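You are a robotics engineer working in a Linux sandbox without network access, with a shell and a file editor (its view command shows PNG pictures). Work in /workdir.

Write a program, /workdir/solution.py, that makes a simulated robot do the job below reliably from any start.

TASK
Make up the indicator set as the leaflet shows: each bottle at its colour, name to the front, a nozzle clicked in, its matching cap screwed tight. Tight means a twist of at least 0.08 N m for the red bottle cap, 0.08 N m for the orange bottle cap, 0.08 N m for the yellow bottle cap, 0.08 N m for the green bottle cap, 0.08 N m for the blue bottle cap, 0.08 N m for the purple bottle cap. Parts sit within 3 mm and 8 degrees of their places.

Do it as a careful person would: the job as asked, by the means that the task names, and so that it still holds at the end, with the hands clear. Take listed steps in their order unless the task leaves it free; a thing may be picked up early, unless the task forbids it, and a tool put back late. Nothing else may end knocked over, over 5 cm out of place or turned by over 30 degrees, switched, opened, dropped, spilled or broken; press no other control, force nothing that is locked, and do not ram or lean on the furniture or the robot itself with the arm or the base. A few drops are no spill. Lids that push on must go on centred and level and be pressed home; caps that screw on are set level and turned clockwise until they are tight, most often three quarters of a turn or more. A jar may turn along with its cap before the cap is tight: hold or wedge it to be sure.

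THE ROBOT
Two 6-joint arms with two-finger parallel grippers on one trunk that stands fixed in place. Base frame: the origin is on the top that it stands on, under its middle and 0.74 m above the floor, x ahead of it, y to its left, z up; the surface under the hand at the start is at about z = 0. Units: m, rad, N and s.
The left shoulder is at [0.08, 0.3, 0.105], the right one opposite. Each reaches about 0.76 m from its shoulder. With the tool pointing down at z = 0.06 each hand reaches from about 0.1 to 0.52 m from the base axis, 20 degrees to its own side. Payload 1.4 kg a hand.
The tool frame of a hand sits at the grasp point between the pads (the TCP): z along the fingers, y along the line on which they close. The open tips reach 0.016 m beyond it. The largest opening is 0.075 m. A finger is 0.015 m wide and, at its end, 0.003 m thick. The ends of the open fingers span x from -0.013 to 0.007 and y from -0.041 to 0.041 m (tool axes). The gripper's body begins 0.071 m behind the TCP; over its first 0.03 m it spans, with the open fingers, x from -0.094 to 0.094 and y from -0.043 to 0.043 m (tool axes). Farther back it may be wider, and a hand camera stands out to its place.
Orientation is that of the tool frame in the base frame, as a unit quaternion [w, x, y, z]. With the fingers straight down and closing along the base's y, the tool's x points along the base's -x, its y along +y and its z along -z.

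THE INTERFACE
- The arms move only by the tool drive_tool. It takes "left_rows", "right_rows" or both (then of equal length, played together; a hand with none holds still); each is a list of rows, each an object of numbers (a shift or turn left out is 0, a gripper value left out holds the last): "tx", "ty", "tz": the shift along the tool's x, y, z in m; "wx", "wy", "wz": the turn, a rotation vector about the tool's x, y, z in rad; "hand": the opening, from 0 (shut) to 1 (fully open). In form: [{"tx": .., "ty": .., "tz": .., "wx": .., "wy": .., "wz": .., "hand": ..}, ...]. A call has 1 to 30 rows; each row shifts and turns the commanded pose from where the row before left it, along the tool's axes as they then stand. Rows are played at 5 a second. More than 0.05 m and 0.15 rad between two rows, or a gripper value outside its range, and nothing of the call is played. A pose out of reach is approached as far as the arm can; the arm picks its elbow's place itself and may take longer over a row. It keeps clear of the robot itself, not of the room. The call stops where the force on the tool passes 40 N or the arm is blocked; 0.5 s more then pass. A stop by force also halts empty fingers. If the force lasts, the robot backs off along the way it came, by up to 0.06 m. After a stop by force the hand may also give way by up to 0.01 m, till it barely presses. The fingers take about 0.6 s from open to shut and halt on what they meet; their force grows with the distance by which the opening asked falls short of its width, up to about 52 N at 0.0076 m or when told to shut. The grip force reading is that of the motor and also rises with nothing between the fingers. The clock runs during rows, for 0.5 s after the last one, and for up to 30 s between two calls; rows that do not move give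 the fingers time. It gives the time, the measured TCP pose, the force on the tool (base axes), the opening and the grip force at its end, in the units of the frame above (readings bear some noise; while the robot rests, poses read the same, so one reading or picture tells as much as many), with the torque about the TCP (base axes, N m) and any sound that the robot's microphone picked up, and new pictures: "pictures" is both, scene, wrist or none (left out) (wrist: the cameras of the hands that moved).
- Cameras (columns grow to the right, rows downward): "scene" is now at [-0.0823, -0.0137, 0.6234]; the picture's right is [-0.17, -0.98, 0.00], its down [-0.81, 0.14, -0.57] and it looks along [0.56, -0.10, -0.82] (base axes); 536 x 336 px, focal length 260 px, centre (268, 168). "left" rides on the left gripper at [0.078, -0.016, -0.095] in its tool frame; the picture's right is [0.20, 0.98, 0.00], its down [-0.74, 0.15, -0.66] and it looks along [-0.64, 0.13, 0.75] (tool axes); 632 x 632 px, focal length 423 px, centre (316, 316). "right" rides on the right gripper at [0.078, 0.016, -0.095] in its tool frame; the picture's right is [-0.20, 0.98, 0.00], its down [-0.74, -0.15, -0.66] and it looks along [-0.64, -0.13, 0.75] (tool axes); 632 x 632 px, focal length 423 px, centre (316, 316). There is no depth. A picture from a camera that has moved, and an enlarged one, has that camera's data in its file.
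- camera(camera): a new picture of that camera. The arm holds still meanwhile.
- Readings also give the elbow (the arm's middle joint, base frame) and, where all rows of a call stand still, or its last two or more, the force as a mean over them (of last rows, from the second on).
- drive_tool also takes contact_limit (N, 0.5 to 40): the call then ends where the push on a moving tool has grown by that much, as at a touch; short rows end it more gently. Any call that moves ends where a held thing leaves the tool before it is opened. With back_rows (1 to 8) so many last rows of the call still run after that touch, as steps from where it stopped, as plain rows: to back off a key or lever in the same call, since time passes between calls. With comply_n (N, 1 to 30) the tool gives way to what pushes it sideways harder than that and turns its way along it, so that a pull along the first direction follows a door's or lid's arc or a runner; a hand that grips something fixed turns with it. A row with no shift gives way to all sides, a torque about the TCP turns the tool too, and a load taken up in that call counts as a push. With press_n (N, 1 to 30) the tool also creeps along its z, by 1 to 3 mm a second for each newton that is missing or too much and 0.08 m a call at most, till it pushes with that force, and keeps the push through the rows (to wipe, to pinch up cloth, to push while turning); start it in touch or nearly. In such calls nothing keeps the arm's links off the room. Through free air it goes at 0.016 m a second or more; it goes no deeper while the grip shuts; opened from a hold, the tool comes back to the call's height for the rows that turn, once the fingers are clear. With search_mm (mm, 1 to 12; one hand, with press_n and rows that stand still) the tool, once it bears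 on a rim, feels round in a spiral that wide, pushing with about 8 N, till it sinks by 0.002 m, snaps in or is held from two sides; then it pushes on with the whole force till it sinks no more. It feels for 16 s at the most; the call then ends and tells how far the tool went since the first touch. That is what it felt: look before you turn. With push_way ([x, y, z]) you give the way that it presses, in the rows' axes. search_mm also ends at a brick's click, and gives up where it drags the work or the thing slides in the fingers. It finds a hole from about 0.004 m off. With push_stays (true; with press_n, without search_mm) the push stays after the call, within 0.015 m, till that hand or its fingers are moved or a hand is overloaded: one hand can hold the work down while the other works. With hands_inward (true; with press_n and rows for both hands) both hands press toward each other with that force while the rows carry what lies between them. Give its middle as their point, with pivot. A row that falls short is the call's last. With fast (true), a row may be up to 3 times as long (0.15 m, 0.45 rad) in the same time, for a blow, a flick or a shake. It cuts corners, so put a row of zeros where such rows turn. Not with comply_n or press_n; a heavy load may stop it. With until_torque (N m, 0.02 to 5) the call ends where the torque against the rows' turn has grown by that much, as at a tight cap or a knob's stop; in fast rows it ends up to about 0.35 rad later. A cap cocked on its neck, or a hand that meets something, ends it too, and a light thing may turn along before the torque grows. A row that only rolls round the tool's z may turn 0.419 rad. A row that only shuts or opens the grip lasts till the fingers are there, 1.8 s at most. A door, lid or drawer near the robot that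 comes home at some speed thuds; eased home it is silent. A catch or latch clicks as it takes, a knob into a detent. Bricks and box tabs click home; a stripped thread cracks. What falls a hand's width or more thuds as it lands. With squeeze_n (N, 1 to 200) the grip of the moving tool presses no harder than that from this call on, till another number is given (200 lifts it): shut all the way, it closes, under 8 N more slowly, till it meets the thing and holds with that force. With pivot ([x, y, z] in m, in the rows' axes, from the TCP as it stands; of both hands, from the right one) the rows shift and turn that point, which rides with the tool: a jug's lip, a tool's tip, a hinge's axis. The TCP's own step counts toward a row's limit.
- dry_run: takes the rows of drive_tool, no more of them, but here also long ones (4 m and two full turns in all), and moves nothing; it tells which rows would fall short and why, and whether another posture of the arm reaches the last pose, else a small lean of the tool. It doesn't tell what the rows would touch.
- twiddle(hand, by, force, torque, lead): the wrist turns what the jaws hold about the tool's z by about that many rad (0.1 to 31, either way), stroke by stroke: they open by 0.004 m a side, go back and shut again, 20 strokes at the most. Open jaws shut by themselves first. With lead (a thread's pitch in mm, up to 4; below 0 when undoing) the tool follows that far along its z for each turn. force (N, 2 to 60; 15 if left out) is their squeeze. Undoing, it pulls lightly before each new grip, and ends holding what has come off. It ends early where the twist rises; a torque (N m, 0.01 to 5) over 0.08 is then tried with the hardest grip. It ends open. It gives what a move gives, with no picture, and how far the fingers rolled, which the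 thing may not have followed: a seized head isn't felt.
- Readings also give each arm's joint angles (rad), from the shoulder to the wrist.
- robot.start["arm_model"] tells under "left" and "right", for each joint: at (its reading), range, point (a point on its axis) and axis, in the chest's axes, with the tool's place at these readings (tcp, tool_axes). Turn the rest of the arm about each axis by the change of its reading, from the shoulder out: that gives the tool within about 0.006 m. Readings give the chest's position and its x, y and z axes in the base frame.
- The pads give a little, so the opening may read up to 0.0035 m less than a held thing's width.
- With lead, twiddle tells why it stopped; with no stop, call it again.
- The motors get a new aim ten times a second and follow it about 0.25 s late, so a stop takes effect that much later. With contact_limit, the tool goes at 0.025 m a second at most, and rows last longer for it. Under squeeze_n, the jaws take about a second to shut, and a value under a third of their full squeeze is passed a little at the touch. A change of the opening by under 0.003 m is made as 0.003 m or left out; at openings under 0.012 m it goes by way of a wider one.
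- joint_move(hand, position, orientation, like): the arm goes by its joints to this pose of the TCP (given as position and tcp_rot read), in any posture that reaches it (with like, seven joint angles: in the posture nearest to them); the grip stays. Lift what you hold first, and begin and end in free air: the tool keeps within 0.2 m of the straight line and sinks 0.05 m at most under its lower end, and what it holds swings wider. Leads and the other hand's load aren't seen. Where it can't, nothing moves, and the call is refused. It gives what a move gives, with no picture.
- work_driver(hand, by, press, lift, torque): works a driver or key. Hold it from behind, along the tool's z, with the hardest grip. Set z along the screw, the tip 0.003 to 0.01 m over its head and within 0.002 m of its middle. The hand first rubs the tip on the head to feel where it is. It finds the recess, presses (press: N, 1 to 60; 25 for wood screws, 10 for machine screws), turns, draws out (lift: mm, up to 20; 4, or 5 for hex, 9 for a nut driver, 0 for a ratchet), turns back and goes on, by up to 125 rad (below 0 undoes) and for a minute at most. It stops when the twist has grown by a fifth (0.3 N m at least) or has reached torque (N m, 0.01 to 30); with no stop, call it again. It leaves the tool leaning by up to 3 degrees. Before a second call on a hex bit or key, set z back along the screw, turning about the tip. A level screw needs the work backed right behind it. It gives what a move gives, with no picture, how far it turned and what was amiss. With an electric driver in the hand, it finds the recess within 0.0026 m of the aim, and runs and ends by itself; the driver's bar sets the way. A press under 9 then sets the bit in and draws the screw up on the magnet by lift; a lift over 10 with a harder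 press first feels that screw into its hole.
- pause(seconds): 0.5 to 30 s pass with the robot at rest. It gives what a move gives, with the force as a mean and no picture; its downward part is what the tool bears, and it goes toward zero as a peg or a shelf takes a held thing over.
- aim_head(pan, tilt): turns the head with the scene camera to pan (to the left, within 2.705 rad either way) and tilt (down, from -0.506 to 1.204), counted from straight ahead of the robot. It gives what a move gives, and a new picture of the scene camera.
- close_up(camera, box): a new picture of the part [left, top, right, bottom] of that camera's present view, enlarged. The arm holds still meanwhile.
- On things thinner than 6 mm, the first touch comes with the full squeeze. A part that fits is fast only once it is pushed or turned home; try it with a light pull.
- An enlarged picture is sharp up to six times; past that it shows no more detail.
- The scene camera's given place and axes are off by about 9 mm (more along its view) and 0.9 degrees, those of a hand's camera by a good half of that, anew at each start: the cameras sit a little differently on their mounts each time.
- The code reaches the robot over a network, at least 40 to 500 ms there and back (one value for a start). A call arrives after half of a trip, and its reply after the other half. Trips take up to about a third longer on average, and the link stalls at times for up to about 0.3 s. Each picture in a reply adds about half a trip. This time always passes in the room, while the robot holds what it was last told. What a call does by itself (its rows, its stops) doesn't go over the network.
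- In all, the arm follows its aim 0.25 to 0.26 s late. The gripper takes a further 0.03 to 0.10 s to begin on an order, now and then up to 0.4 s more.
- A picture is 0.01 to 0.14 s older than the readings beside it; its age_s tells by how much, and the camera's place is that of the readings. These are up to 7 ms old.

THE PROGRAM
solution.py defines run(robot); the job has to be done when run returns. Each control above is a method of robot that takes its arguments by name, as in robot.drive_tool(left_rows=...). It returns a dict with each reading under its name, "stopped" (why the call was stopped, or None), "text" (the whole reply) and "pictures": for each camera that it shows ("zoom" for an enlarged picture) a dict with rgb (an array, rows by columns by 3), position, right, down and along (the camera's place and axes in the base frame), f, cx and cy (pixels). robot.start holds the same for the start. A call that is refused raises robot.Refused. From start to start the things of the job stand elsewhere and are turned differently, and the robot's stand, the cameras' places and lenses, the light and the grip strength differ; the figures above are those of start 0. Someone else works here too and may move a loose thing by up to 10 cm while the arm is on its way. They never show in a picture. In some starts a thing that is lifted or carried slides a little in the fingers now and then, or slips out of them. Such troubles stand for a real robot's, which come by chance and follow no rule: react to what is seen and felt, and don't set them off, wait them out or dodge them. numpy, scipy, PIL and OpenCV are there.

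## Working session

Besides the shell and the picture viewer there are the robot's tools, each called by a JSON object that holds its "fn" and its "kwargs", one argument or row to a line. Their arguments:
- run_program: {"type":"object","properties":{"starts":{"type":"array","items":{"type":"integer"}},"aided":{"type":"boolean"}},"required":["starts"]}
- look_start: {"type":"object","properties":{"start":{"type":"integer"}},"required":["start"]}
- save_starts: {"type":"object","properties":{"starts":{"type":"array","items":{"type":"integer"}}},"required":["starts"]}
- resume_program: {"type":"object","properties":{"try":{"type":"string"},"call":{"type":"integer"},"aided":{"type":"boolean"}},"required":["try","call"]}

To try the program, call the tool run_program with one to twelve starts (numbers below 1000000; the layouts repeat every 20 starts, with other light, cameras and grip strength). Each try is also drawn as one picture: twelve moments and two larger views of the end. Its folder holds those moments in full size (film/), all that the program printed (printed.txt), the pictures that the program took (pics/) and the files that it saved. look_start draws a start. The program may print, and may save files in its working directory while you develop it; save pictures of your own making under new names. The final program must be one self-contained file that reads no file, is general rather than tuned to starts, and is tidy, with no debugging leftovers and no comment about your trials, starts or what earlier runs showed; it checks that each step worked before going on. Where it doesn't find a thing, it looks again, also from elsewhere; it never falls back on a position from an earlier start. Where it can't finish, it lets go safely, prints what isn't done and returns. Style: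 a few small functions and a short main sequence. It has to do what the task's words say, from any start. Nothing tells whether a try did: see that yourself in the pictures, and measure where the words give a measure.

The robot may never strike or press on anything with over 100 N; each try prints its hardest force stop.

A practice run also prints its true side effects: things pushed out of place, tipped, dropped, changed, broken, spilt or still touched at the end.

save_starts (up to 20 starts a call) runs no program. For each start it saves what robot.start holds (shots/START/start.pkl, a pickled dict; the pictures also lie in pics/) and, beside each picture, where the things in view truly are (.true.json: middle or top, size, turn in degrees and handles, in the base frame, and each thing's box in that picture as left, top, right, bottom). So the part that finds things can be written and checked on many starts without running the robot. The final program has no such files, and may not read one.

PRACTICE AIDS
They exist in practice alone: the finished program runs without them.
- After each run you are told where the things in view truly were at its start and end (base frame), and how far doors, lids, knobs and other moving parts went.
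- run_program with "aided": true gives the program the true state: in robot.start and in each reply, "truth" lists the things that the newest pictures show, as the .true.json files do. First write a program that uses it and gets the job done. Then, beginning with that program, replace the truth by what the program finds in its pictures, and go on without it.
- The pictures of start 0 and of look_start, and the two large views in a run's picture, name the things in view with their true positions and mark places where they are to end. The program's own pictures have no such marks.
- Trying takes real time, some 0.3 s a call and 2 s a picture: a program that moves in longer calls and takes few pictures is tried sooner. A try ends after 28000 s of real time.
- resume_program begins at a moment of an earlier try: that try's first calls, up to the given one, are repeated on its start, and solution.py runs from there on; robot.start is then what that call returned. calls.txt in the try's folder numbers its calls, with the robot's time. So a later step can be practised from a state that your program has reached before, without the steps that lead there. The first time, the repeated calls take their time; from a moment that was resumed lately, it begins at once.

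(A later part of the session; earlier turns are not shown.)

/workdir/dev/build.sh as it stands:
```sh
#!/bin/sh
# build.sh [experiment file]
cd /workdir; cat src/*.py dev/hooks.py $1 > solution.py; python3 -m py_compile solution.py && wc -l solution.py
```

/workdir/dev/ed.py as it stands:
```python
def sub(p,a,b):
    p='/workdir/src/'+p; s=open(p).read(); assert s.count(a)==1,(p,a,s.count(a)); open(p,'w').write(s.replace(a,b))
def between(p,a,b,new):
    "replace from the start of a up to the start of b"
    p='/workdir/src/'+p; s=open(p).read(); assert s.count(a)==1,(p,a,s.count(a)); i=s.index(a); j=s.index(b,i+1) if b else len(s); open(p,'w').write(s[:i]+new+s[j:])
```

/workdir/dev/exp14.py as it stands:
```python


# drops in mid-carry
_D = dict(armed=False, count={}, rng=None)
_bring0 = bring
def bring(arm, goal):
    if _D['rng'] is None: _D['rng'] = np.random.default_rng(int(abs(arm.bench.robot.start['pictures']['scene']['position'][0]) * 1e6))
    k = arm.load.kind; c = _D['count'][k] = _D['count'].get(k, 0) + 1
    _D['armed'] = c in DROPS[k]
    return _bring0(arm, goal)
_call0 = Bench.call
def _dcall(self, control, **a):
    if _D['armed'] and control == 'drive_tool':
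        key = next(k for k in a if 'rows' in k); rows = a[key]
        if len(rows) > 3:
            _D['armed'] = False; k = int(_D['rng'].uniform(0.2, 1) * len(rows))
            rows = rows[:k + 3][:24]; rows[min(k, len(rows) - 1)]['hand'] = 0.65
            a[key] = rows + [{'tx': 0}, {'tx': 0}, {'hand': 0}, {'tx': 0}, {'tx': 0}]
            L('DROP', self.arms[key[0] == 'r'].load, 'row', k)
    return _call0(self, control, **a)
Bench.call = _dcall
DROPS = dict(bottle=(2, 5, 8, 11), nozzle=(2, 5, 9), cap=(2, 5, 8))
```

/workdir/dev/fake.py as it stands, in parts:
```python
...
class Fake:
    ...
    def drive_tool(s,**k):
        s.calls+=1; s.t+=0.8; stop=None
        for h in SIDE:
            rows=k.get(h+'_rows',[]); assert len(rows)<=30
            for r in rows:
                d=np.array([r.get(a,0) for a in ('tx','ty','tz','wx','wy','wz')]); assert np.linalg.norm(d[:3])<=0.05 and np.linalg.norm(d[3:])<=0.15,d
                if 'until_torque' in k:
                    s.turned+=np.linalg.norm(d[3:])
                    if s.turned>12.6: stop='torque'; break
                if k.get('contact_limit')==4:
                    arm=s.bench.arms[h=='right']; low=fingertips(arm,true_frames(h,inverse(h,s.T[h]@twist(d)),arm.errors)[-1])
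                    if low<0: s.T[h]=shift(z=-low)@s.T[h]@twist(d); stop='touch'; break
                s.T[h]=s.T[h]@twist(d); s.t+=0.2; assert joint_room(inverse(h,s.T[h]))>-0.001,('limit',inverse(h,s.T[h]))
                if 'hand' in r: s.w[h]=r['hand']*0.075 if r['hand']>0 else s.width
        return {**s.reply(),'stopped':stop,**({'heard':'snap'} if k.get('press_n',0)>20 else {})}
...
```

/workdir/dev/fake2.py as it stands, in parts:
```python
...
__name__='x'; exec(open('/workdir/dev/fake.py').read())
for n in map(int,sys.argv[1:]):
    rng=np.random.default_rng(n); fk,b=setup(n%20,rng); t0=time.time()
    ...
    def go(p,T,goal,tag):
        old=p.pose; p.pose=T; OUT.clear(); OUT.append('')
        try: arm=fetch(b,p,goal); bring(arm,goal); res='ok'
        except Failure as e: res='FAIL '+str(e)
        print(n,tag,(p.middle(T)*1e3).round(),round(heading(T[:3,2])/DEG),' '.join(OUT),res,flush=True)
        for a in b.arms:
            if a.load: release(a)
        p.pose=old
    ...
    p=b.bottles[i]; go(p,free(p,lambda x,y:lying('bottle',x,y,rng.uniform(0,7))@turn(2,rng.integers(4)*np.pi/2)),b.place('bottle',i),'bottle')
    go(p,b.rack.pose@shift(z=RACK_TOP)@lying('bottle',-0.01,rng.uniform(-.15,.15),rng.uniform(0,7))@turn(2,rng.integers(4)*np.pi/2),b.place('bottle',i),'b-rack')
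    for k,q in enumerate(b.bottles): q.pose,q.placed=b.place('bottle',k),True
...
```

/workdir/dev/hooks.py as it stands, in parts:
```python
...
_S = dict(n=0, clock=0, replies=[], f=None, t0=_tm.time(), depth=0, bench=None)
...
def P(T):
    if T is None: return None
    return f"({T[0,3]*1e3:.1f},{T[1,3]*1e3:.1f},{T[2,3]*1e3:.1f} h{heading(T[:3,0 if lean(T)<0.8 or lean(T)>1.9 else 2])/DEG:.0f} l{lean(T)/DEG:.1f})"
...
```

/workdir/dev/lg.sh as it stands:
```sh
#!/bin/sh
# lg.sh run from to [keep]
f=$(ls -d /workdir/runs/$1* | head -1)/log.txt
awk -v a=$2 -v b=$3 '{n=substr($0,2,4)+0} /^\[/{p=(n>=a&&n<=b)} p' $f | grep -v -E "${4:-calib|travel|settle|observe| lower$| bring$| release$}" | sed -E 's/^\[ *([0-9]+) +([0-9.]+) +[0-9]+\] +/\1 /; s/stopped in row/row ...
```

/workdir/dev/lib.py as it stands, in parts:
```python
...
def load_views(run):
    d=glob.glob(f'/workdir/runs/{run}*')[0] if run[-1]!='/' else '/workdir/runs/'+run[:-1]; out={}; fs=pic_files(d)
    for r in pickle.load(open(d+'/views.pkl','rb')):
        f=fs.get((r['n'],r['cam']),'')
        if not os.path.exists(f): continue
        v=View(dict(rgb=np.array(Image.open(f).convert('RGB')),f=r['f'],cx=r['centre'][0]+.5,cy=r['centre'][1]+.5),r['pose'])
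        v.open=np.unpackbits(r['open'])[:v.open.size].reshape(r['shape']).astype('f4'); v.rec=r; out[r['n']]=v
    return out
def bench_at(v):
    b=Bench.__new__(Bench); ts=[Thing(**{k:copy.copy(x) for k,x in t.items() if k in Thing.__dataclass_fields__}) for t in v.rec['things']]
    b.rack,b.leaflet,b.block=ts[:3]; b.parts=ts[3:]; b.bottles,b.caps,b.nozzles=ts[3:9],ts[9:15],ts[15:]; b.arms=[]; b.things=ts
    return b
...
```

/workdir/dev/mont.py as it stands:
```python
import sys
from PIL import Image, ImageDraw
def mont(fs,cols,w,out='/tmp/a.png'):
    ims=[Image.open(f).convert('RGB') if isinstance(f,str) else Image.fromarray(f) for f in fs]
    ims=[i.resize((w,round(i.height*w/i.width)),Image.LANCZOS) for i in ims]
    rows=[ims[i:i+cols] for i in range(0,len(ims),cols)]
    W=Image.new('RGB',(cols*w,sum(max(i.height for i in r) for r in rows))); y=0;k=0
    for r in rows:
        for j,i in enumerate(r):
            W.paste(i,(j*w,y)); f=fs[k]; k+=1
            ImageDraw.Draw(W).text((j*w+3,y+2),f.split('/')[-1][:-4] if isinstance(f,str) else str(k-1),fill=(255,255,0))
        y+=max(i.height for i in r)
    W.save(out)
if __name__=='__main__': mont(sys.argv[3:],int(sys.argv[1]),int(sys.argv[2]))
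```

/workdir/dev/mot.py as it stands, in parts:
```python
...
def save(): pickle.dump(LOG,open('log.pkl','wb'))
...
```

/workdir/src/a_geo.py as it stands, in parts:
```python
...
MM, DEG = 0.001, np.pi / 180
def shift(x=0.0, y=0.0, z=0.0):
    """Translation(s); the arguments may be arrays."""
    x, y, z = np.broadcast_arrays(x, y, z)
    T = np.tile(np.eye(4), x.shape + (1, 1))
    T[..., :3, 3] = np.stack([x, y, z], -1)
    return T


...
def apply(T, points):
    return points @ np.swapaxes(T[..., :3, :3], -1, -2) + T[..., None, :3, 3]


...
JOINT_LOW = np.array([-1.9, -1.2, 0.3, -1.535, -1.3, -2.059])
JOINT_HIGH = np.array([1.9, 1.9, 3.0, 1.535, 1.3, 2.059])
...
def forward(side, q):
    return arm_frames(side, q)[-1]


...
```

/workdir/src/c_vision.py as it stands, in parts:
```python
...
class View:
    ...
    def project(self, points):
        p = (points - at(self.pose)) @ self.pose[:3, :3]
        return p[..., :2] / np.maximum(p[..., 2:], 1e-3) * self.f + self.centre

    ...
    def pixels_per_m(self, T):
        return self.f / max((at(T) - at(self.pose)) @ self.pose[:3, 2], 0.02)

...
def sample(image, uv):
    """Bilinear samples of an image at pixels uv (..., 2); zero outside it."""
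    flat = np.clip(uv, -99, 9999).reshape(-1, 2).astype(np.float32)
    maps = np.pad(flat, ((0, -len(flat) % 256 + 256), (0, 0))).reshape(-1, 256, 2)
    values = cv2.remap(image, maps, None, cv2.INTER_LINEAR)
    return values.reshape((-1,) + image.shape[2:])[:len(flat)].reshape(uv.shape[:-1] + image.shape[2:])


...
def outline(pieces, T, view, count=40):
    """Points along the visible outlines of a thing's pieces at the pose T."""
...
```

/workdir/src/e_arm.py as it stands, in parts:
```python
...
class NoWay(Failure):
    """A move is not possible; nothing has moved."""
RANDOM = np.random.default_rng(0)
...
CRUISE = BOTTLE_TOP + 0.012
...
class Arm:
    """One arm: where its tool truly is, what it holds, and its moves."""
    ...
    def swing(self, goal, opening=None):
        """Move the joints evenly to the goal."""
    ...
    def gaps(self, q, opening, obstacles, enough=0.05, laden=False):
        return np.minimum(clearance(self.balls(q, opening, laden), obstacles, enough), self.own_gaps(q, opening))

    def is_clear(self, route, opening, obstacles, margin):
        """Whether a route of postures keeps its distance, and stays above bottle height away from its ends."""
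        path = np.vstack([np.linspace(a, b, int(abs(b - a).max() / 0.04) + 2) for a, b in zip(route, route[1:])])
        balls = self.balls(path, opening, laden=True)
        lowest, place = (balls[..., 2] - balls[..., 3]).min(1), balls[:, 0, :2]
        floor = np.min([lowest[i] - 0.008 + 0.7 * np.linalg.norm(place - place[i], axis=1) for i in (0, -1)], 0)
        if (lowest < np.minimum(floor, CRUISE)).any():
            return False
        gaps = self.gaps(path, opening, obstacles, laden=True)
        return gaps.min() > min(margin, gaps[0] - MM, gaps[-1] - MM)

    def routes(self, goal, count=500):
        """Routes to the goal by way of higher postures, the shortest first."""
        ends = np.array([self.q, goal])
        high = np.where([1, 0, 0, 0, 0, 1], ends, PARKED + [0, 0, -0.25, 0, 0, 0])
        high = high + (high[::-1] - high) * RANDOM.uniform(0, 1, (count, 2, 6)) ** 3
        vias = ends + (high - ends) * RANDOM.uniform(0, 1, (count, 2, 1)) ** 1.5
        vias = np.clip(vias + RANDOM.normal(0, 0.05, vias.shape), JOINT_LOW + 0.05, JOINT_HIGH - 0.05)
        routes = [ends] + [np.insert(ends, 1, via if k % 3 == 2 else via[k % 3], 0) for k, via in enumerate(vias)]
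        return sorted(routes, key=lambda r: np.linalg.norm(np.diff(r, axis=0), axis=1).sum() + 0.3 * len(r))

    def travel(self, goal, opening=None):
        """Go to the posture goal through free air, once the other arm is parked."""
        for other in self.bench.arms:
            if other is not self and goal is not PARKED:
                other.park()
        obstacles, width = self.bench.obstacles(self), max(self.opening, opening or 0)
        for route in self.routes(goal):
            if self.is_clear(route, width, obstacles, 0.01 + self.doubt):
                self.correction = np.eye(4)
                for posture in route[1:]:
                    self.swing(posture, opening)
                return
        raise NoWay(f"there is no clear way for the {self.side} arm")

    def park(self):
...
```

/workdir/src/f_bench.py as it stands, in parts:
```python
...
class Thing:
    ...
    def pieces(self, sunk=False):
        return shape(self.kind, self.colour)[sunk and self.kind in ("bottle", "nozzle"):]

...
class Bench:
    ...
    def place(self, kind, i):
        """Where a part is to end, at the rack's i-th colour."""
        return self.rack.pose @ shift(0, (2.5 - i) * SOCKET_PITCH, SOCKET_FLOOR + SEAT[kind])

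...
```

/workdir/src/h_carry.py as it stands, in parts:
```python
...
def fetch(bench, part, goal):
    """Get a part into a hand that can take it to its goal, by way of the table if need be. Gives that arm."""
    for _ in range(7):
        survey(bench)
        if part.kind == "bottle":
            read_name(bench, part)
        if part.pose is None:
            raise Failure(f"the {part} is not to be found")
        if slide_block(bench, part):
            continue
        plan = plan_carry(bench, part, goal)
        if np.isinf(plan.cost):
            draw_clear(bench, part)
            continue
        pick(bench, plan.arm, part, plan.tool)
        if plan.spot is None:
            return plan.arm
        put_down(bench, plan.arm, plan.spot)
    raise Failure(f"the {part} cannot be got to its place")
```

```bash
cd /workdir && sed -i 's/if a.load: release(a)/if a.load: a.load=None; a.rest(opening=0.05)/' dev/fake2.py && sed -i "s/; assert joint_room(inverse(h,s.T\[h\]))>-0.001,('limit',inverse(h,s.T\[h\]))/; joint_room(inverse(h,s.T[h]))>-0.001 or OUT.append('LIMIT')/" dev/fake.py
(python3 dev/fake2.py 0 1 2 3 4 5 6 7 > /tmp/r1.txt 2>&1 &  python3 dev/fake2.py 8 9 10 11 12 13 14 15 > /tmp/r2.txt 2>&1; wait); cat /tmp/r1.txt /tmp/r2.txt | sort -k2,2 -s | cut -c1-150
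```

```text
0 b-rack [219. -68.  38.] 6  pL0>0- pL40>50+ pR0 ok
1 b-rack [ 271. -120.   38.] 170  yR50>40+ yR0 ok
2 b-rack [268. -31.  38.] -68  pR40>50+ pR0 ok
3 b-rack [268. -39.  38.] 45  bL40>50+ bR0 ok
4 b-rack [270. -14.  38.] 54  bL40>50+ bR0 ok
5 b-rack [ 267. -146.   38.] 40  bL40>50+ bR0 ok
6 b-rack [268.  23.  38.] 20  yL0>0- yL40>50+ yL0 ok
7 b-rack [269.  27.  38.] -172  pR50>40+ pR0 ok
8 b-rack [ 271. -180.   38.] -167  bR40>50+ bR0 ok
9 b-rack [ 266. -255.   38.] 175  yR40>50+ yR0 ok
10 b-rack [ 216. -109.   38.] 54  bL40>50+ bR0 ok
11 b-rack [219.  75.  38.] -92  rL0>0- rL35t>55+ rL0 ok
12 b-rack [218.  70.  38.] -100  gR40>50+ gR0 ok
13 b-rack [ 269. -189.   38.] 20  pR0>0- pR40>50+ pR0 ok
14 b-rack [269. -60.  38.] 92  rL40>50+ rL0 ok
15 b-rack [270.  92.  38.] -137  pL40>50+ pR0 ok
0 bottle [ 188. -386.   16.] 7  pR0t>0- pL40t>50+ pR0 ok
1 bottle [ 460. -299.   16.] 20  draw yR0t>0- yR35t>55+ yR0 ok
2 bottle [199. 264.  16.] 37  pL0t>0- pL40>50+ pR0 ok
3 bottle [118. -56.  16.] -168  bL0t FAIL there is no clear way for the left arm
4 bottle [151.  91.  16.] -77  bR40t>50+ bR10 ok
5 bottle [102. -98.  16.] 164  bR20t>20- bR40t>50+ bR0 ok
6 bottle [ 420. -413.   16.] 33  yR0t>0- yR35t>55+ yR0 ok
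7 bottle [200. 314.  16.] 2  draw pL0t>0- pL40 FAIL there is no clear way for the left arm
8 bottle [428. -91.  16.] 176  bR35t>55+ bR0 ok
9 bottle [366. 349.  16.] -15  yL0t>0- yL35t>55+ yR0 ok
10 bottle [163. 276.  16.] 60  draw bL15t>15- bL35t>55+ bR0 ok
11 bottle [285. 137.  16.] 110  draw rL0t>0- rL40>50+ rL0 ok
12 bottle [449. 319.  16.] 26  gL0t>0- gL40>50+ gL0 ok
13 bottle [422. 261.  16.] 105  pL0t>0- pR40t>50+ pR0 ok
14 bottle [105. 123.  16.] -65  rR40t>50+ rL0 ok
15 bottle [263. 400.  16.] -47  pL0t>0- pL35t>55+ pR0 ok
0 cap [339.  97.  12.] 154  pL40t>35+ pR0t ok
1 cap [192. -12.  12.] 33  yL0t>0- yL35t>40+ yL10t ok
2 cap [ 390. -153.   12.] 11 t BLOCK[-0. 37.] drawt pR0t>0- pR35t>40+ pR0t ok
3 cap [ 197. -419.   12.] 30  bR0t>0- bR40t>36+ bR0t ok
4 cap [156. -34.  12.] 145  bR0t>0- bR30t>45+ bR0t ok
5 cap [189. 319.  12.] 26  bL30t>45+ bR0t ok
6 cap [279. 218.  12.] -143  yL40t>35+ yL10t ok
7 cap [329. 411.  12.] 86  pL20t>20- pL30t>45+ pR0t ok
8 cap [182.  76.  12.] -118  bR40t>36+ bR0t ok
9 cap [ 376. -185.   12.] -46  yR0t>0- yR35t>40+ yR0t ok
10 cap [ 453. -298.   12.] -61  drawt bR0t>0- bR30t>45+ bR0t ok
11 cap [ 273. -123.   12.] -123  drawt rR0t>0- rR30t>45+ rL0t ok
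12 cap [392. 348.  12.] -68  gL30t>45+ gL20t ok
13 cap [ 287. -322.   12.] -34  pR0t>0- pR30t>45+ pR0t ok
14 cap [142. 312.  12.] 63  drawt rL0t>0- rL35t>41+ rL0t ok
15 cap [179. 252.  12.] 104  pL0t>0- pL30t>45+ pR0t ok
0 n-block [ 324. -322.   24.] -33  nR0>0- nL40t>35+ nR10t ok
1 n-block [401.  18.  24.] 54  nL0>0- nL35t>41+ nL10t ok
3 n-block [ 409. -221.   24.] 114  nR40>36+ nR0t ok
4 n-block [ 400. -129.   24.] 87  nL35>40+ nR0t ok
5 n-block [418. -84.  24.] 157  nR15>15- nR40t>36+ nR0t ok
6 n-block [348.  40.  24.] -108  nL0>0- nL35t>41+ nL10t ok
7 n-block [ 355. -162.   24.] 179  nR40>35+ nR0t ok
8 n-block [ 334. -137.   24.] 78  nL35>40+ nR0t ok
9 n-block [398. -20.  24.] 127  nL40>35+ nR0t ok
10 n-block [ 305. -122.   24.] -29  nR0>0- nR35t>41+ nR0t ok
11 n-block [373. 162.  24.] 33  nL20>20- nL30t>45+ nL0t ok
12 n-block [369. -44.  24.] 54  nL35>40+ nR0t ok
13 n-block [ 340. -215.   24.] 176  nR35>40+ nR0t ok
14 n-block [350.  20.  24.] -174  nL40>35+ nL0t ok
15 n-block [ 369. -116.   24.] 133  nR0>0- nR35t>40+ nR0t ok
0 nozzle [372.  37.   8.] 15  nL0t>0- nL35t>40+ nR10t ok
1 nozzle [ 395. -165.    8.] -178  nR0t>0- nR40t>36+ nR10t ok
2 nozzle [ 305. -294.    8.] 174  nR40t>35+ nR0t ok
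3 nozzle [315. 200.   8.] 24  nL0t>0- nL30t>45+ nR0t ok
4 nozzle [277. 148.   8.] -169  drawt nL30t>45+ nR0t ok
5 nozzle [470. 334.   8.] -21  nL0t>0- nL30t>45+ nR0t ok
6 nozzle [163. 294.   8.] 173  drawt nL0t>0- nL30t>45+ nL10t ok
7 nozzle [ 201. -186.    8.] 102  nR35t>41+ nR0t ok
8 nozzle [ 177. -204.    8.] 74  nR15t>15- nR30t>45+ nR0t ok
9 nozzle [412. 406.   8.] -45  drawt nL0t>0- nL30t>45+ nR0t ok
10 nozzle [417. -63.   8.] 24  drawt nR20t>20- nR35t>41+ nR0t ok
11 nozzle [285. 266.   8.] -140  nL0t>0- nL40t>35+ nL0t ok
12 nozzle [345. 234.   8.] 81  nL35t>40+ nR0t ok
13 nozzle [195. 263.   8.] 33  nL30t>45+ nR0t ok
14 nozzle [340. 396.   8.] 120  nL0t>0- nL40t>35+ nL0t ok
15 nozzle [173.  29.   8.] 19  nL0t>0- nL30t>45+ nR0t ok
0 upside [150. 305.  20.] 0  draw pL45>45- pR35t>40+ pR0t ok
1 upside [185. 210.  20.] 0  yL45>45- yR40t>35+ yR0t ok
2 upside [333. 393.  20.] 0  pL45>45- pL30t>45+ pR0t ok
3 upside [339. 165.  20.] 0  bL45>45- bL30t>45+ bR0t ok
4 upside [357. 227.  20.] 0  bL45>45- bR40t>35+ bR0t ok
5 upside [104.  47.  20.] 0  bL45>45- bR40t>36+ bR0t ok
6 upside [ 129. -263.   20.] 0  draw yR45>45- yR30t>45+ yR0t ok
7 upside [478. 246.  20.] 0  pL45>45- pR40t>35+ pR0t ok
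8 upside [406. -65.  20.] 0  bL45>45- bR40t>36+ bR0t ok
9 upside [ 362. -169.   20.] 0  yR45>45- yL40t>35+ yR0t ok
10 upside [381. 275.  20.] 0  bL45>45- bL30t>45+ bR0t ok
11 upside [162.  45.  20.] 0  draw draw draw draw draw draw draw FAIL the red cap cannot be got to its place
12 upside [ 385. -403.   20.] 0  gR45>45- gR30t>45+ gR0t ok
13 upside [407. -77.  20.] 0  pL45>45- pR40t>36+ pR0t ok
14 upside [437.  43.  20.] 0  draw rL45>45- rL30t>45+ rL0t ok
15 upside [467. 222.  20.] 0  draw pL45>45- pR40t>35+ pR0t ok
```

```bash
cd /workdir && cat > /tmp/t3.py <<'E'
import sys
src=open('/workdir/dev/fake2.py').read()
src=src.replace("for n in map(int,sys.argv[1:]):","""
_tr=Arm.travel
def _travel(s,goal,opening=None):
    try: _tr(s,goal,opening)
    except NoWay:
        obstacles,width=s.bench.obstacles(s),max(s.opening,opening or 0); res=[]
        for route in s.routes(goal):
            path=np.vstack([np.linspace(a,b,int(abs(b-a).max()/0.04)+2) for a,b in zip(route,route[1:])])
            balls=s.balls(path,width,True); lowest,place=(balls[...,2]-balls[...,3]).min(1),balls[:,0,:2]
            floor=np.min([lowest[i]-0.008+0.7*np.linalg.norm(place-place[i],axis=1) for i in (0,-1)],0)
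            g=s.gaps(path,width,obstacles,laden=True); res.append(((lowest-np.minimum(floor,CRUISE)).min(),g.min(),g[0],g[-1],g.argmin()/len(g)))
        res=np.array(res); ok=res[:,0]>=0
        print('from',P(s.tool),(s.q/DEG).round(),'to',P(forward(s.side,goal)),(goal/DEG).round(),'floor ok',ok.sum(),'best gap',res[res[:,1].argmax()],ok.any() and res[ok][res[ok][:,1].argmax()]); raise
Arm.travel=_travel
for n in map(int,sys.argv[1:]):""").replace("    go(p,b.rack.pose","    continue\n    go(p,b.rack.pose")
exec(src)
E
python3 /tmp/t3.py 3 7 $(seq 20 45) 2>&1 | grep -v " ok$"
```

```text
from (108.4,-58.1,82.0 h-168 l180.0) [-75.  20.  90.  69.   1. -87.] to (156.7,-24.0,84.4 h120 l179.1) [-72.  24.  85.  71.   1. -12.] floor ok 361 best gap [ 0.008  -0.009   0.0133  0.0259  0.4146] [ 0.008  -0.009   0.0133  0.0259  0.4146]
3 bottle [118. -56.  16.] -168  bL0t FAIL there is no clear way for the left arm
from (190.0,324.0,83.2 h90 l140.0) [-42.  -6. 139.  77. -29.  41.] to (161.5,-116.2,111.0 h90 l128.6) [-72.   3. 118.  10.  14.  11.] floor ok 0 best gap [-0.0461  0.032   0.032   0.0477  0.    ] False
7 bottle [200. 314.  16.] 2  draw pL0t>0- pL40 FAIL there is no clear way for the left arm
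22 bottle [ 160. -346.   16.] -98  draw FAIL the blue bottle cannot be gripped where it is
from (158.5,2.2,123.8 h120 l179.9) [-70.  19.  82.  78.   1. -10.] to (143.4,-50.2,130.5 h-150 l169.3) [-65.  15.  88.  75.  11. -95.] floor ok 483 best gap [0.0198 0.0054 0.0386 0.05   0.35  ] [0.0198 0.0054 0.0386 0.05   0.35  ]
from (158.5,2.2,123.8 h120 l179.9) [-70.  19.  82.  78.   1. -10.] to (132.8,-55.9,168.7 h-150 l169.3) [-67.  16.  79.  83.  11. -97.] floor ok 490 best gap [0.0198 0.0014 0.0386 0.0482 0.449 ] [0.0198 0.0014 0.0386 0.0482 0.449 ]
from (158.5,2.2,123.8 h120 l179.9) [-70.  19.  82.  78.   1. -10.] to (128.1,-58.6,127.7 h-150 l179.1) [ -72.   17.   84.   78.    1. -102.] floor ok 480 best gap [-0.003  -0.0029  0.0386  0.0363  0.4118] [ 0.0196 -0.0056  0.0386  0.0363  0.449 ]
from (158.5,2.2,123.8 h120 l179.9) [-70.  19.  82.  78.   1. -10.] to (146.1,-45.8,130.4 h-165 l169.5) [-64.  20.  82.  79.  10. -79.] floor ok 486 best gap [0.0198 0.0106 0.0386 0.0348 0.4   ] [0.0198 0.0106 0.0386 0.0348 0.4   ]
```

```bash
cd /workdir && cat > /tmp/e3.py <<'E'
exec(open('/workdir/dev/ed.py').read())
sub('e_arm.py','''    def is_clear(self, route, opening, obstacles, margin):
        """Whether a route of postures keeps its distance, and stays above bottle height away from its ends."""''','''    def is_clear(self, route, opening, obstacles, margin, height):
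        """Whether a route of postures keeps its distance, and stays above the height away from its ends."""''')
sub('e_arm.py','np.minimum(floor, CRUISE)','np.minimum(floor, height)')
sub('e_arm.py','''        vias = np.clip(vias + RANDOM.normal(0, 0.05, vias.shape), JOINT_LOW + 0.05, JOINT_HIGH - 0.05)
''','''        scatter = RANDOM.normal(0, 0.05, vias.shape) * RANDOM.choice([1, 1, 5], (count, 1, 1))
        vias = np.clip(vias + scatter, JOINT_LOW + 0.05, JOINT_HIGH - 0.05)
''')
sub('e_arm.py','''        for route in self.routes(goal):
            if self.is_clear(route, width, obstacles, 0.01 + self.doubt):
                self.correction = np.eye(4)
                for posture in route[1:]:
                    self.swing(posture, opening)
                return
        raise NoWay(f"there is no clear way for the {self.side} arm")
''','''        standards = [(0.01, CRUISE), (0.005, 0.03)][:2 if self.load else 1]
        route = next((route for margin, height in standards for route in self.routes(goal)
                      if self.is_clear(route, width, obstacles, margin + self.doubt, height)), None)
        if route is None:
            raise NoWay(f"there is no clear way for the {self.side} arm")
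        self.correction = np.eye(4)
        for posture in route[1:]:
            self.swing(posture, opening)
''')
sub('e_arm.py','count=500','count=700')
E
python3 /tmp/e3.py; sed -i 's/n%20/n%20/' /tmp/t3.py; (python3 /tmp/t3.py 3 7 $(seq 20 45) > /tmp/r1.txt 2>&1 & python3 /tmp/t3.py $(seq 46 75) > /tmp/r2.txt 2>&1; wait); cat /tmp/r1.txt /tmp/r2.txt | grep -v " ok$"; cat /tmp/r1.txt /tmp/r2.txt | grep -c " ok$"
```

```text
22 bottle [ 160. -346.   16.] -98  draw FAIL the blue bottle cannot be gripped where it is
49 bottle [ 284. -326.   16.] -2  draw FAIL the red bottle cannot be gripped where it is
74 bottle [468. 234.  16.] -154  draw FAIL the orange bottle cannot be gripped where it is
55
```

```bash
cd /workdir && grep -n -E "FAIL put_down the nozzle cannot|FAIL pick the nozzle is not" runs/027_start9/log.txt | cut -c1-80; cat runs/027_start12/printed.txt | uniq -c; W=230 sh dev/lg.sh 027_start9 1346 1405 | cut -c1-200 | head -70
```

```text
877:[ 684 1536.8  2332]     FAIL pick the nozzle is not where it was
1693:[1374 3103.6  5024]     FAIL put_down the nozzle cannot be got down to the 
      1 Trouble at orange: the orange bottle has slipped out of the fingers.
      1 Trouble at blue: the blue bottle has slipped out of the fingers.
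      1 Trouble at orange: the orange bottle has slipped out of the fingers.
      1 Trouble at blue: the blue bottle cannot be got to its place.
      1 Trouble at orange: there is no clear way for the left arm.
      1 Trouble at orange: the nozzle has slipped out of the fingers.
      1 Trouble at green: the nozzle has slipped out of the fingers.
      1 Trouble at orange: the nozzle cannot be gripped where it is.
      1 Trouble at green: the nozzle cannot be gripped where it is.
      1 Trouble at orange: the nozzle has slipped out of the fingers.
      3 Trouble at green: the nozzle cannot be gripped where it is.
      1 Trouble at orange: the orange cap has slipped out of the fingers.
      1 Trouble at purple: the purple cap has slipped out of the fingers.
      1 Trouble at orange: the orange cap lies otherwise than it seemed.
      3 Trouble at orange: the orange cap is not where it was.
      5 Trouble at green: the nozzle cannot be gripped where it is.
      2 Trouble at orange: the orange cap is not where it was.
      1 Trouble at orange: the orange cap has slipped out of the fingers.
      1 Not done: green nozzle, green cap.
      1 calls 1118 clock 2103.4 real 3282 cpu 255
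1346 check_bottles
1348 rise blue bottle 2.1 [0.0 -0.0 2.1 | 0.3 0.1 -0.4] score 0.95 shown 1.00
1348 fit_nozzle 4
1361 set_in nozzle
1361 plan nozzle (195.1,-458.2,7.5 h109 l90.0) [0. 0. 0. 0.] right cost 5.51 (188.3,-438.1,17.5 h109 l140.0) spot (190.0,-450.0,2.0 h-90 l15.0) cpu 1.8
1361 pick nozzle
1366 right {'cl': 4} tool (187.2,-442.3,18.4 h109 l140.0) w31.4 F [0.0, 0.1, -0.7] g 0.1 stop: row 14 TOUCH {}
1369 right {'squeeze_n': 35} tool (186.3,-437.6,17.3 h109 l139.9) w13.7 F [2.1, 1.6, 1.0] g 35.4 
1370 put_down
1374 right {'cl': 5} tool (188.9,-448.9,45.4 h-90 l144.0) w13.7 F [-0.6, -0.8, 1.2] g 36.4 stop: row 11 TOUCH {}
1374 FAIL put_down the nozzle cannot be got down to the table
1374 FAIL set_in the nozzle cannot be got down to the table
1374 FAIL fit_nozzle the nozzle cannot be got down to the table
1374 recover
1375 put_down
1379 right {'cl': 5} tool (187.6,-422.5,35.6 h48 l144.3) w13.7 F [-1.0, -0.2, 0.5] g 35.7 
1380 right {'cl': 5} tool (186.6,-420.8,26.9 h48 l143.9) w13.7 F [1.4, 0.3, 0.5] g 35.8 stop: row 5 TOUCH {}
1382 check_bottles
1385 rise blue bottle 2.1 [0.0 -0.0 2.1 | 0.4 0.0 -0.5] score 0.95 shown 1.00
1385 fit_nozzle 4
1385 set_in nozzle
1385 plan nozzle (190.6,-418.9,0.0 h44 l0.0) [0. 0. 0. 0.] right cost 0.57 (190.6,-418.9,25.8 h164 l180.0) spot None cpu 0.1
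1385 pick nozzle
1389 right {'cl': 4} tool (190.9,-417.9,18.6 h164 l179.8) w29.6 F [-0.1, -0.7, 0.7] g 0.1 stop: row 16 TOUCH {}
1392 right {'squeeze_n': 35} tool (191.2,-418.9,27.5 h164 l179.6) w13.3 F [0.4, -0.8, -0.2] g 32.7 
1396 hold [ 0.3 -0.1  0.1  0.  -1.2 -0. ] foot [0.1 0.2 -0.1 | 1.1 -0.3 0.0] score 0.88 shown 0.49
1396 feel_in 4
1398 right {'cl': 5} tool (282.3,-190.0,116.4 h-105 l178.4) w13.3 F [0.4, -0.1, 0.6] g 32.3 
1400 right {'cl': 5} tool (282.7,-189.4,108.9 h-105 l178.6) w13.3 F [-0.5, 0.4, 0.9] g 32.8 stop: row 5 TOUCH {}
1401 right {'search_mm': 4, 'press_n': 25} tool (281.3,-192.1,102.2 h-105 l177.1) w13.7 F [0.2, 1.2, 1.9] g 34.1 stop: row 2 it sank and bears again, or is held from two {'went': [-0.001, -0.0012, -0.
1403 SNAP fit_nozzle4
1403 check_bottles
1405 screw_cap 0
1405 set_in red cap
```

```bash
cd /workdir && python3 - <<'E'
s=open('dev/exp14.py').read()
s=s.replace("uniform(0.2, 1)","uniform(0.35, 1)").replace("DROPS = dict(bottle=(2, 5, 8, 11), nozzle=(2, 5, 9), cap=(2, 5, 8))","DROPS = dict(bottle=(2, 5, 8), nozzle=(2, 4, 8, 12), cap=(2, 5, 9))")
s=s.replace("def _dcall(self, control, **a):\n","def _dcall(self, control, **a):\n    assert _S['n'] < 1350, 'too long'\n")
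open('dev/exp14.py','w').write(s)
E
sh dev/build.sh dev/exp14.py; python3 dev/fake.py 2 10 | cut -c1-400; awk 'length>120{print FILENAME": "FNR}' src/*.py
```

```text
1944 solution.py
2 | rL20>20+ oL0>0+ yL10>10+ gL10>10+ bL0>0+ bR0>0+ pL0>0+ pR0>0+ | nL0>0 nL10>10t BLOCK[18. 32.] nR0t>0- nR30t>46+ nR10t>10 nR10>10 nR0>0 nR0>0 | rR0t>0- rL40t>35+ rL0t>0/L31s0 oR10t>10/L31s0 yR0t>0/R31s0 gR0t>0/R31s0 bR0t>0/R31s0 pR0t>0/R31s0 t 1109 calls 538 cpu 30 
10 | rL10>10+ oL0>0+ yL10>10+ gL0>0+ gR0>0+ bL0>0+ bR0>0+ pL0>0+ pR0>0+ | nR0t>0- nR30t>45+ nL0t>0t BLOCK[ -1. -36.] nL0t>0- nL35t>40+ nL10t>10 nR0>0 nR0>0 nR0>0 nR10>10 | rR10t>10/L31s0 oR10t>10/R31s0 draw yR0t>0/R31s0 gR40t>35+ gR0t>0/R31s0 bR0t>0- bR35t>40+ bR0t>0/R29s0 pR0t>0/R26s10 t 1224 calls 593 cpu 36 
src/h_carry.py: 35
src/i_steps.py: 114
```

{"fn": "run_program", "kwargs": {
  "starts": [6,13],
  "aided": true
}}

```text
start 6: the program ran to its end; ended at 3348 s after 1350 calls; force stops 0; side effects: dr nozzle is still touched; picture: runs/028_start6/film.png
truly, at the start (base frame, m): red dropper bottle middle [0.482, 0.264, 0.038], turned -52.0 degrees; orange dropper bottle middle [0.331, 0.195, 0.038], turned -155.0 degrees; yellow dropper bottle middle [0.39, 0.368, 0.038], turned 65.0 degrees; green dropper bottle middle [0.424, 0.281, 0.038], turned -77.0 degrees; blue dropper bottle middle [0.396, 0.189, 0.038], turned -26.0 degrees; purple dropper bottle middle [0.324, 0.257, 0.038], turned -94.0 degrees; red bottle cap middle [0.248, -0.382, 0.02], turned -122.0 degrees; orange bottle cap middle [0.308, -0.459, 0.02], turned -69.0 degrees; yellow bottle cap middle [0.331, -0.31, 0.02], turned -59.0 degrees; green bottle cap middle [0.385, -0.459, 0.02], turned -85.0 degrees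; blue bottle cap middle [0.333, -0.366, 0.02], turned -70.0 degrees; dropper nozzle middle [0.394, -0.246, 0.008], turned -4.0 degrees; purple bottle cap middle [0.38, -0.316, 0.013], turned -99.0 degrees; nozzle block middle [0.348, 0.017, 0.008], turned -90.0 degrees; leaflet middle [0.571, -0.015, 0.133], turned -82.0 degrees
truly, at the end (base frame, m): red dropper bottle middle [0.28, 0.083, 0.043], turned -90.0 degrees; orange dropper bottle middle [0.28, 0.025, 0.043], turned -90.0 degrees; yellow dropper bottle middle [0.28, -0.033, 0.043], turned -91.0 degrees; green dropper bottle middle [0.28, -0.091, 0.043], turned -89.0 degrees; blue dropper bottle middle [0.28, -0.149, 0.043], turned -88.0 degrees; purple dropper bottle middle [0.28, -0.207, 0.043], turned -90.0 degrees; red bottle cap middle [0.28, 0.083, 0.089], turned -21.0 degrees; orange bottle cap middle [0.317, -0.071, 0.026], turned -178.0 degrees; dropper nozzle middle [0.313, 0.055, 0.007], turned -180.0 degrees; yellow bottle cap middle [0.331, -0.31, 0.02], turned -59.0 degrees; dropper nozzle middle [0.28, 0.025, 0.089], turned 35.0 degrees; green bottle cap middle [0.28, -0.091, 0.089], turned -127.0 degrees; dropper nozzle middle [0.184, -0.169, 0.024], turned 62.0 degrees; blue bottle cap middle [0.28, -0.149, 0.089], turned -114.0 degrees; purple bottle cap middle [0.377, -0.316, 0.012], turned 171.0 degrees; nozzle block middle [0.342, 0.018, 0.008], turned -89.0 degrees
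Trouble at orange: the orange bottle has slipped out of the fingers.
Trouble at blue: the blue bottle has slipped out of the fingers.
Trouble at orange: the orange bottle lies otherwise than it seemed.
Trouble at blue: the blue bottle has slipped out of the fingers.
Trouble at orange: the nozzle has slipped out of the fingers.
Trouble at yellow: the nozzle is not where it was.
Trouble at green: the nozzle is not where it was.
Trouble at blue: the nozzle is not where it was.
Trouble at purple: the nozzle is not to be found.
Trouble at orange: the nozzle has slipped out of the fingers.
Trouble at yellow: the nozzle is not where it was.
Trouble at green: the nozzle cannot be gripped where it is.
Trouble at purple: the nozzle cannot be gripped where it is.
Trouble at orange: the nozzle is not where it was.
Trouble at yellow: the nozzle is not where it was.
Trouble at green: the grip on the nozzle has missed.
Trouble at purple: the nozzle cannot be gripped where it is.
Trouble at orange: the nozzle has slipped out of the fingers.
Trouble at yellow: the nozzle is not where it was.
Trouble at green: the nozzle does not go into its place.
Trouble at purple: the nozzle cannot be gripped where it is.
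Trouble at yellow: the nozzle does not go into its place.
Trouble at purple: the nozzle cannot be gripped where it is.
Trouble at orange: the orange cap has slipped out of the fingers.
Trouble at orange: the orange cap has slipped out of the fingers.
Trouble at orange: the orange cap is not to be found.
Trouble at orange: the orange cap is not to be found.
Trouble at orange: the orange cap is not to be found.
Trouble at yellow: the nozzle does not go into its place.
.bench.call("drive_tool", **{self.side + "_rows": rows}, **options)
  File "solution.py", line 1934, in _dcall
    assert _S['n'] < 1350, 'too long'
           ^^^^^^^^^^^^^^
AssertionError: too long

calls 1350 clock 3348.2 real 5376 cpu 523

start 13: the program ran to its end; ended at 2287 s after 1140 calls; force stops 0; side effects: none; picture: runs/028_start13/film.png
truly, at the start (base frame, m): red dropper bottle middle [0.271, 0.19, 0.038], turned -97.0 degrees; orange dropper bottle middle [0.208, 0.175, 0.038], turned 11.0 degrees; yellow dropper bottle middle [0.5, 0.331, 0.038], turned -123.0 degrees; green dropper bottle middle [0.349, 0.367, 0.038], turned 155.0 degrees; blue dropper bottle middle [0.46, 0.198, 0.038], turned -108.0 degrees; purple dropper bottle middle [0.391, 0.209, 0.038], turned -62.0 degrees; dropper nozzle middle [0.412, 0.137, 0.008], turned 51.0 degrees; red bottle cap middle [0.238, -0.333, 0.02], turned -65.0 degrees; orange bottle cap middle [0.478, -0.366, 0.02], turned -95.0 degrees; yellow bottle cap middle [0.439, -0.216, 0.013], turned -92.0 degrees; green bottle cap middle [0.41, -0.366, 0.013], turned -31.0 degrees; blue bottle cap middle [0.362, -0.429, 0.02], turned -85.0 degrees; dropper nozzle middle [0.341, -0.216, 0.024], turned -94.0 degrees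; purple bottle cap middle [0.324, -0.344, 0.02], turned -93.0 degrees; nozzle block middle [0.348, -0.103, 0.008], turned -94.0 degrees; leaflet middle [0.606, -0.07, 0.133], turned -88.0 degrees
truly, at the end (base frame, m): red dropper bottle middle [0.28, 0.083, 0.043], turned -88.0 degrees; orange dropper bottle middle [0.28, 0.025, 0.043], turned -90.0 degrees; yellow dropper bottle middle [0.28, -0.033, 0.043], turned -90.0 degrees; green dropper bottle middle [0.28, -0.091, 0.043], turned -88.0 degrees; blue dropper bottle middle [0.431, 0.076, 0.02], turned -87.0 degrees; purple dropper bottle middle [0.28, -0.207, 0.043], turned -88.0 degrees; red bottle cap middle [0.28, 0.083, 0.089], turned 44.0 degrees; orange bottle cap middle [0.28, 0.025, 0.089], turned -52.0 degrees; dropper nozzle middle [0.28, -0.034, 0.089], turned -151.0 degrees; yellow bottle cap middle [0.114, -0.28, 0.012], turned 24.0 degrees; green bottle cap middle [0.28, -0.091, 0.089], turned -70.0 degrees; blue bottle cap middle [0.362, -0.429, 0.02], turned -85.0 degrees; purple bottle cap middle [0.28, -0.207, 0.089], turned -44.0 degrees; nozzle block middle [0.347, -0.104, 0.008], turned -94.0 degrees; leaflet middle [0.606, -0.07, 0.133], turned -88.0 degrees
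Trouble at orange: the orange bottle has slipped out of the fingers.
Trouble at blue: the blue bottle has slipped out of the fingers.
Trouble at orange: the orange bottle has slipped out of the fingers.
Trouble at blue: the blue bottle is not to be found.
Trouble at blue: the blue bottle is not to be found.
Trouble at blue: the blue bottle is not to be found.
Trouble at blue: the blue bottle is not to be found.
Trouble at orange: the nozzle has slipped out of the fingers.
Trouble at green: the nozzle has slipped out of the fingers.
Trouble at orange: the nozzle has slipped out of the fingers.
Trouble at green: the nozzle cannot be gripped where it is.
Trouble at green: the nozzle cannot be gripped where it is.
Trouble at green: the nozzle cannot be gripped where it is.
Trouble at orange: the orange cap lies otherwise than it seemed.
Trouble at yellow: the yellow cap has slipped out of the fingers.
Trouble at green: the green cap has slipped out of the fingers.
Trouble at yellow: the yellow cap has slipped out of the fingers.
Trouble at yellow: the yellow cap cannot be gripped where it is.
Trouble at yellow: the yellow cap cannot be gripped where it is.
Trouble at yellow: the yellow cap cannot be gripped where it is.
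Trouble at blue: the blue bottle is not to be found.
Trouble at blue: the blue bottle is not to be found.
Trouble at blue: the blue bottle is not to be found.
Trouble at blue: the blue bottle is not to be found.
Trouble at blue: the blue bottle is not to be found.
Trouble at yellow: the yellow cap cannot be gripped where it is.
Trouble at yellow: the yellow cap cannot be gripped where it is.
Trouble at yellow: the yellow cap cannot be gripped where it is.
Trouble at yellow: the yellow cap cannot be gripped where it is.
Trouble at yellow: the yellow cap cannot be gripped where it is.
Not done: blue bottle, blue nozzle, yellow cap, blue cap.
calls 1140 clock 2274.4 real 3541 cpu 304
```

View /workdir/runs/028_start13/film.png

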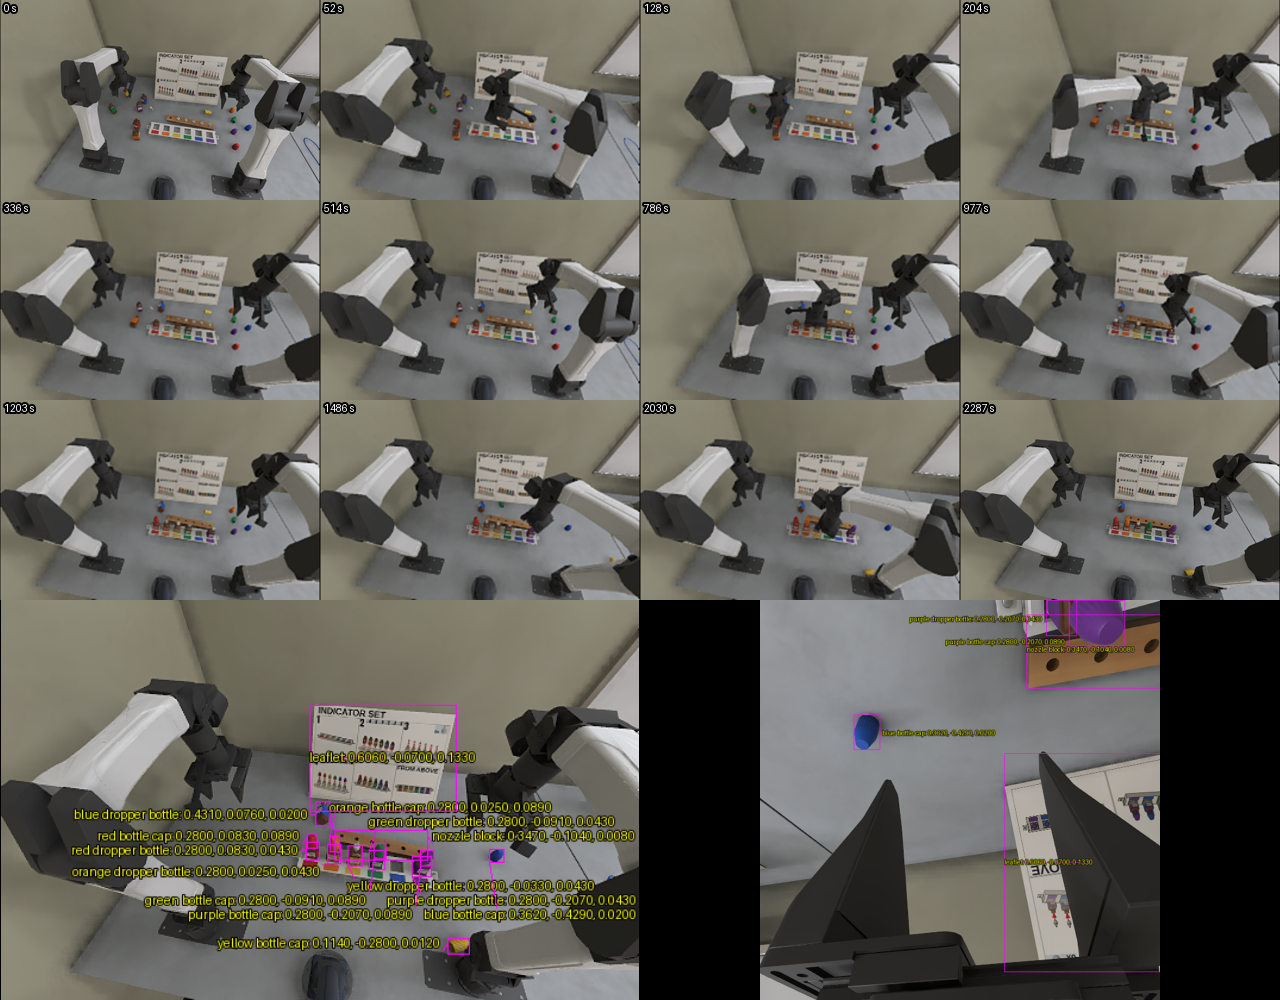

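```bash
cd /workdir; grep -E "DROP|FAIL (set_in|rack_b|fit_noz|screw_cap)|NEW" runs/028_start13/log.txt | grep -v "FAIL set_in" | sed -E 's/^\[ *([0-9]+) +[0-9.]+ +[0-9]+\] +/\1 /; s/observe cpu [0-9.]+ //; s/[a-z ]+ [0-9]+\.[0-9];//g' | cut -c1-170 | awk '$1>60' | head -70
```

```text
86 DROP orange bottle row 3
87 FAIL rack_bottle the orange bottle has slipped out of the fingers
90 orange bottle NEW (255.5,228.1,16.0 h-9 l90.0) LOST []
144 DROP blue bottle row 5
145 FAIL rack_bottle the blue bottle has slipped out of the fingers
222 nozzle NEW (342.4,-69.1,8.0 h177 l0.0); nozzle NEW (345.2,-24.1,8.0 h176 l0.0) LOST []
307 DROP orange bottle row 9
308 FAIL rack_bottle the orange bottle has slipped out of the fingers
315 orange bottle NEW (268.9,182.0,16.0 h-23 l90.0) LOST []
315 FAIL rack_bottle the blue bottle is not to be found
326 orange bottle NEW (222.2,213.9,16.0 h4 l90.0) LOST []
381 FAIL rack_bottle the blue bottle is not to be found
384 FAIL rack_bottle the blue bottle is not to be found
385 FAIL rack_bottle the blue bottle is not to be found
411 nozzle NEW (334.5,-203.4,8.0 h176 l0.0) LOST []
424 DROP nozzle row 4
425 FAIL fit_nozzle the nozzle has slipped out of the fingers
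428 nozzle NEW (262.5,147.4,7.5 h-18 l90.0) LOST []
451 DROP nozzle row 2
452 FAIL fit_nozzle the nozzle has slipped out of the fingers
459 nozzle NEW (347.9,96.1,7.5 h-113 l90.0) LOST []
515 DROP nozzle row 3
516 FAIL fit_nozzle the nozzle has slipped out of the fingers
523 nozzle NEW (333.2,208.4,-0.0 h0 l0.0) LOST []
523 FAIL fit_nozzle the nozzle cannot be gripped where it is
542 FAIL fit_nozzle the nozzle cannot be gripped where it is
544 FAIL fit_nozzle the nozzle cannot be gripped where it is
629 FAIL screw_cap the orange cap lies otherwise than it seemed
638 DROP yellow cap row 10
639 FAIL screw_cap the yellow cap has slipped out of the fingers
665 yellow cap NEW (178.9,-573.3,12.5 h-3 l90.0) LOST []
708 DROP green cap row 3
709 FAIL screw_cap the green cap has slipped out of the fingers
717 green cap NEW (447.6,-41.6,12.5 h24 l90.0) LOST []
776 orange cap NEW (448.2,-337.8,-0.0 h1 l0.0) LOST []
865 DROP yellow cap row 7
866 FAIL screw_cap the yellow cap has slipped out of the fingers
921 yellow cap NEW (108.8,-283.3,12.5 h100 l90.0) LOST []
1010 FAIL screw_cap the yellow cap cannot be gripped where it is
1011 FAIL screw_cap the yellow cap cannot be gripped where it is
1012 FAIL screw_cap the yellow cap cannot be gripped where it is
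1129 FAIL rack_bottle the blue bottle is not to be found
1131 FAIL rack_bottle the blue bottle is not to be found
1132 FAIL rack_bottle the blue bottle is not to be found
1133 FAIL rack_bottle the blue bottle is not to be found
1134 FAIL rack_bottle the blue bottle is not to be found
1135 FAIL screw_cap the yellow cap cannot be gripped where it is
1136 FAIL screw_cap the yellow cap cannot be gripped where it is
1137 FAIL screw_cap the yellow cap cannot be gripped where it is
1138 FAIL screw_cap the yellow cap cannot be gripped where it is
1139 FAIL screw_cap the yellow cap cannot be gripped where it is
```

```bash
cd /workdir && cat > dev/near.py <<'E'
"""near.py RUN from to x y z [max]: crops round a point from the views that show it best"""
import sys; sys.path.insert(0,'/workdir/dev')
from lib import *
V=load_views(sys.argv[1]+'/'); a,b=int(sys.argv[2]),int(sys.argv[3]); p=np.array(list(map(float,sys.argv[4:7])))*MM; c=[]
for n,v in V.items():
    if a<=n<=b and sample(v.open,v.project(p[None]))[0]>0.99: c.append((-v.pixels_per_m(shift(*p)),n))
ims=[]
for _,n in sorted(sorted(c)[:int(sys.argv[7]) if len(sys.argv)>7 else 6],key=lambda x:x[1]):
    v=V[n]; bb=bench_at(v); u=v.project(p); h=0.065*v.pixels_per_m(shift(*p)); k=150/h
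    im=cv2.warpAffine((255*(v.rgb/255.)**0.8).astype('u1'),np.array([[k,0,150-k*u[0]],[0,k,150-k*u[1]]]),(300,300),flags=cv2.INTER_CUBIC)
    for t in bb.things:
        if t.pose is not None and t is not bb.leaflet and not t.placed and t.kind!='rack':
            for q in np.clip((v.project(apply(t.pose,outline(t.pieces(),t.pose,v).points))-u)*k+150,-999,999): cv2.circle(im,tuple((q*16).astype(int)),14,(0,255,255),-1,cv2.LINE_AA,4)
    cv2.putText(im,str(n),(5,290),0,0.7,(255,255,0),2); ims.append(im)
mont(ims,4,300)
E
python3 dev/near.py 028_start13 146 400 431 76 20 8; cp /tmp/a.png /tmp/b.png; python3 dev/near.py 028_start13 866 1140 112 -281 12 4; python3 - <<'E'
from PIL import Image
a=Image.open('/tmp/b.png'); b=Image.open('/tmp/a.png')
m=Image.new('RGB',(max(a.width,b.width),a.height+b.height)); m.paste(a,(0,0)); m.paste(b,(0,a.height)); m.save('/tmp/a.png')
E
```

```text
(no output)
```

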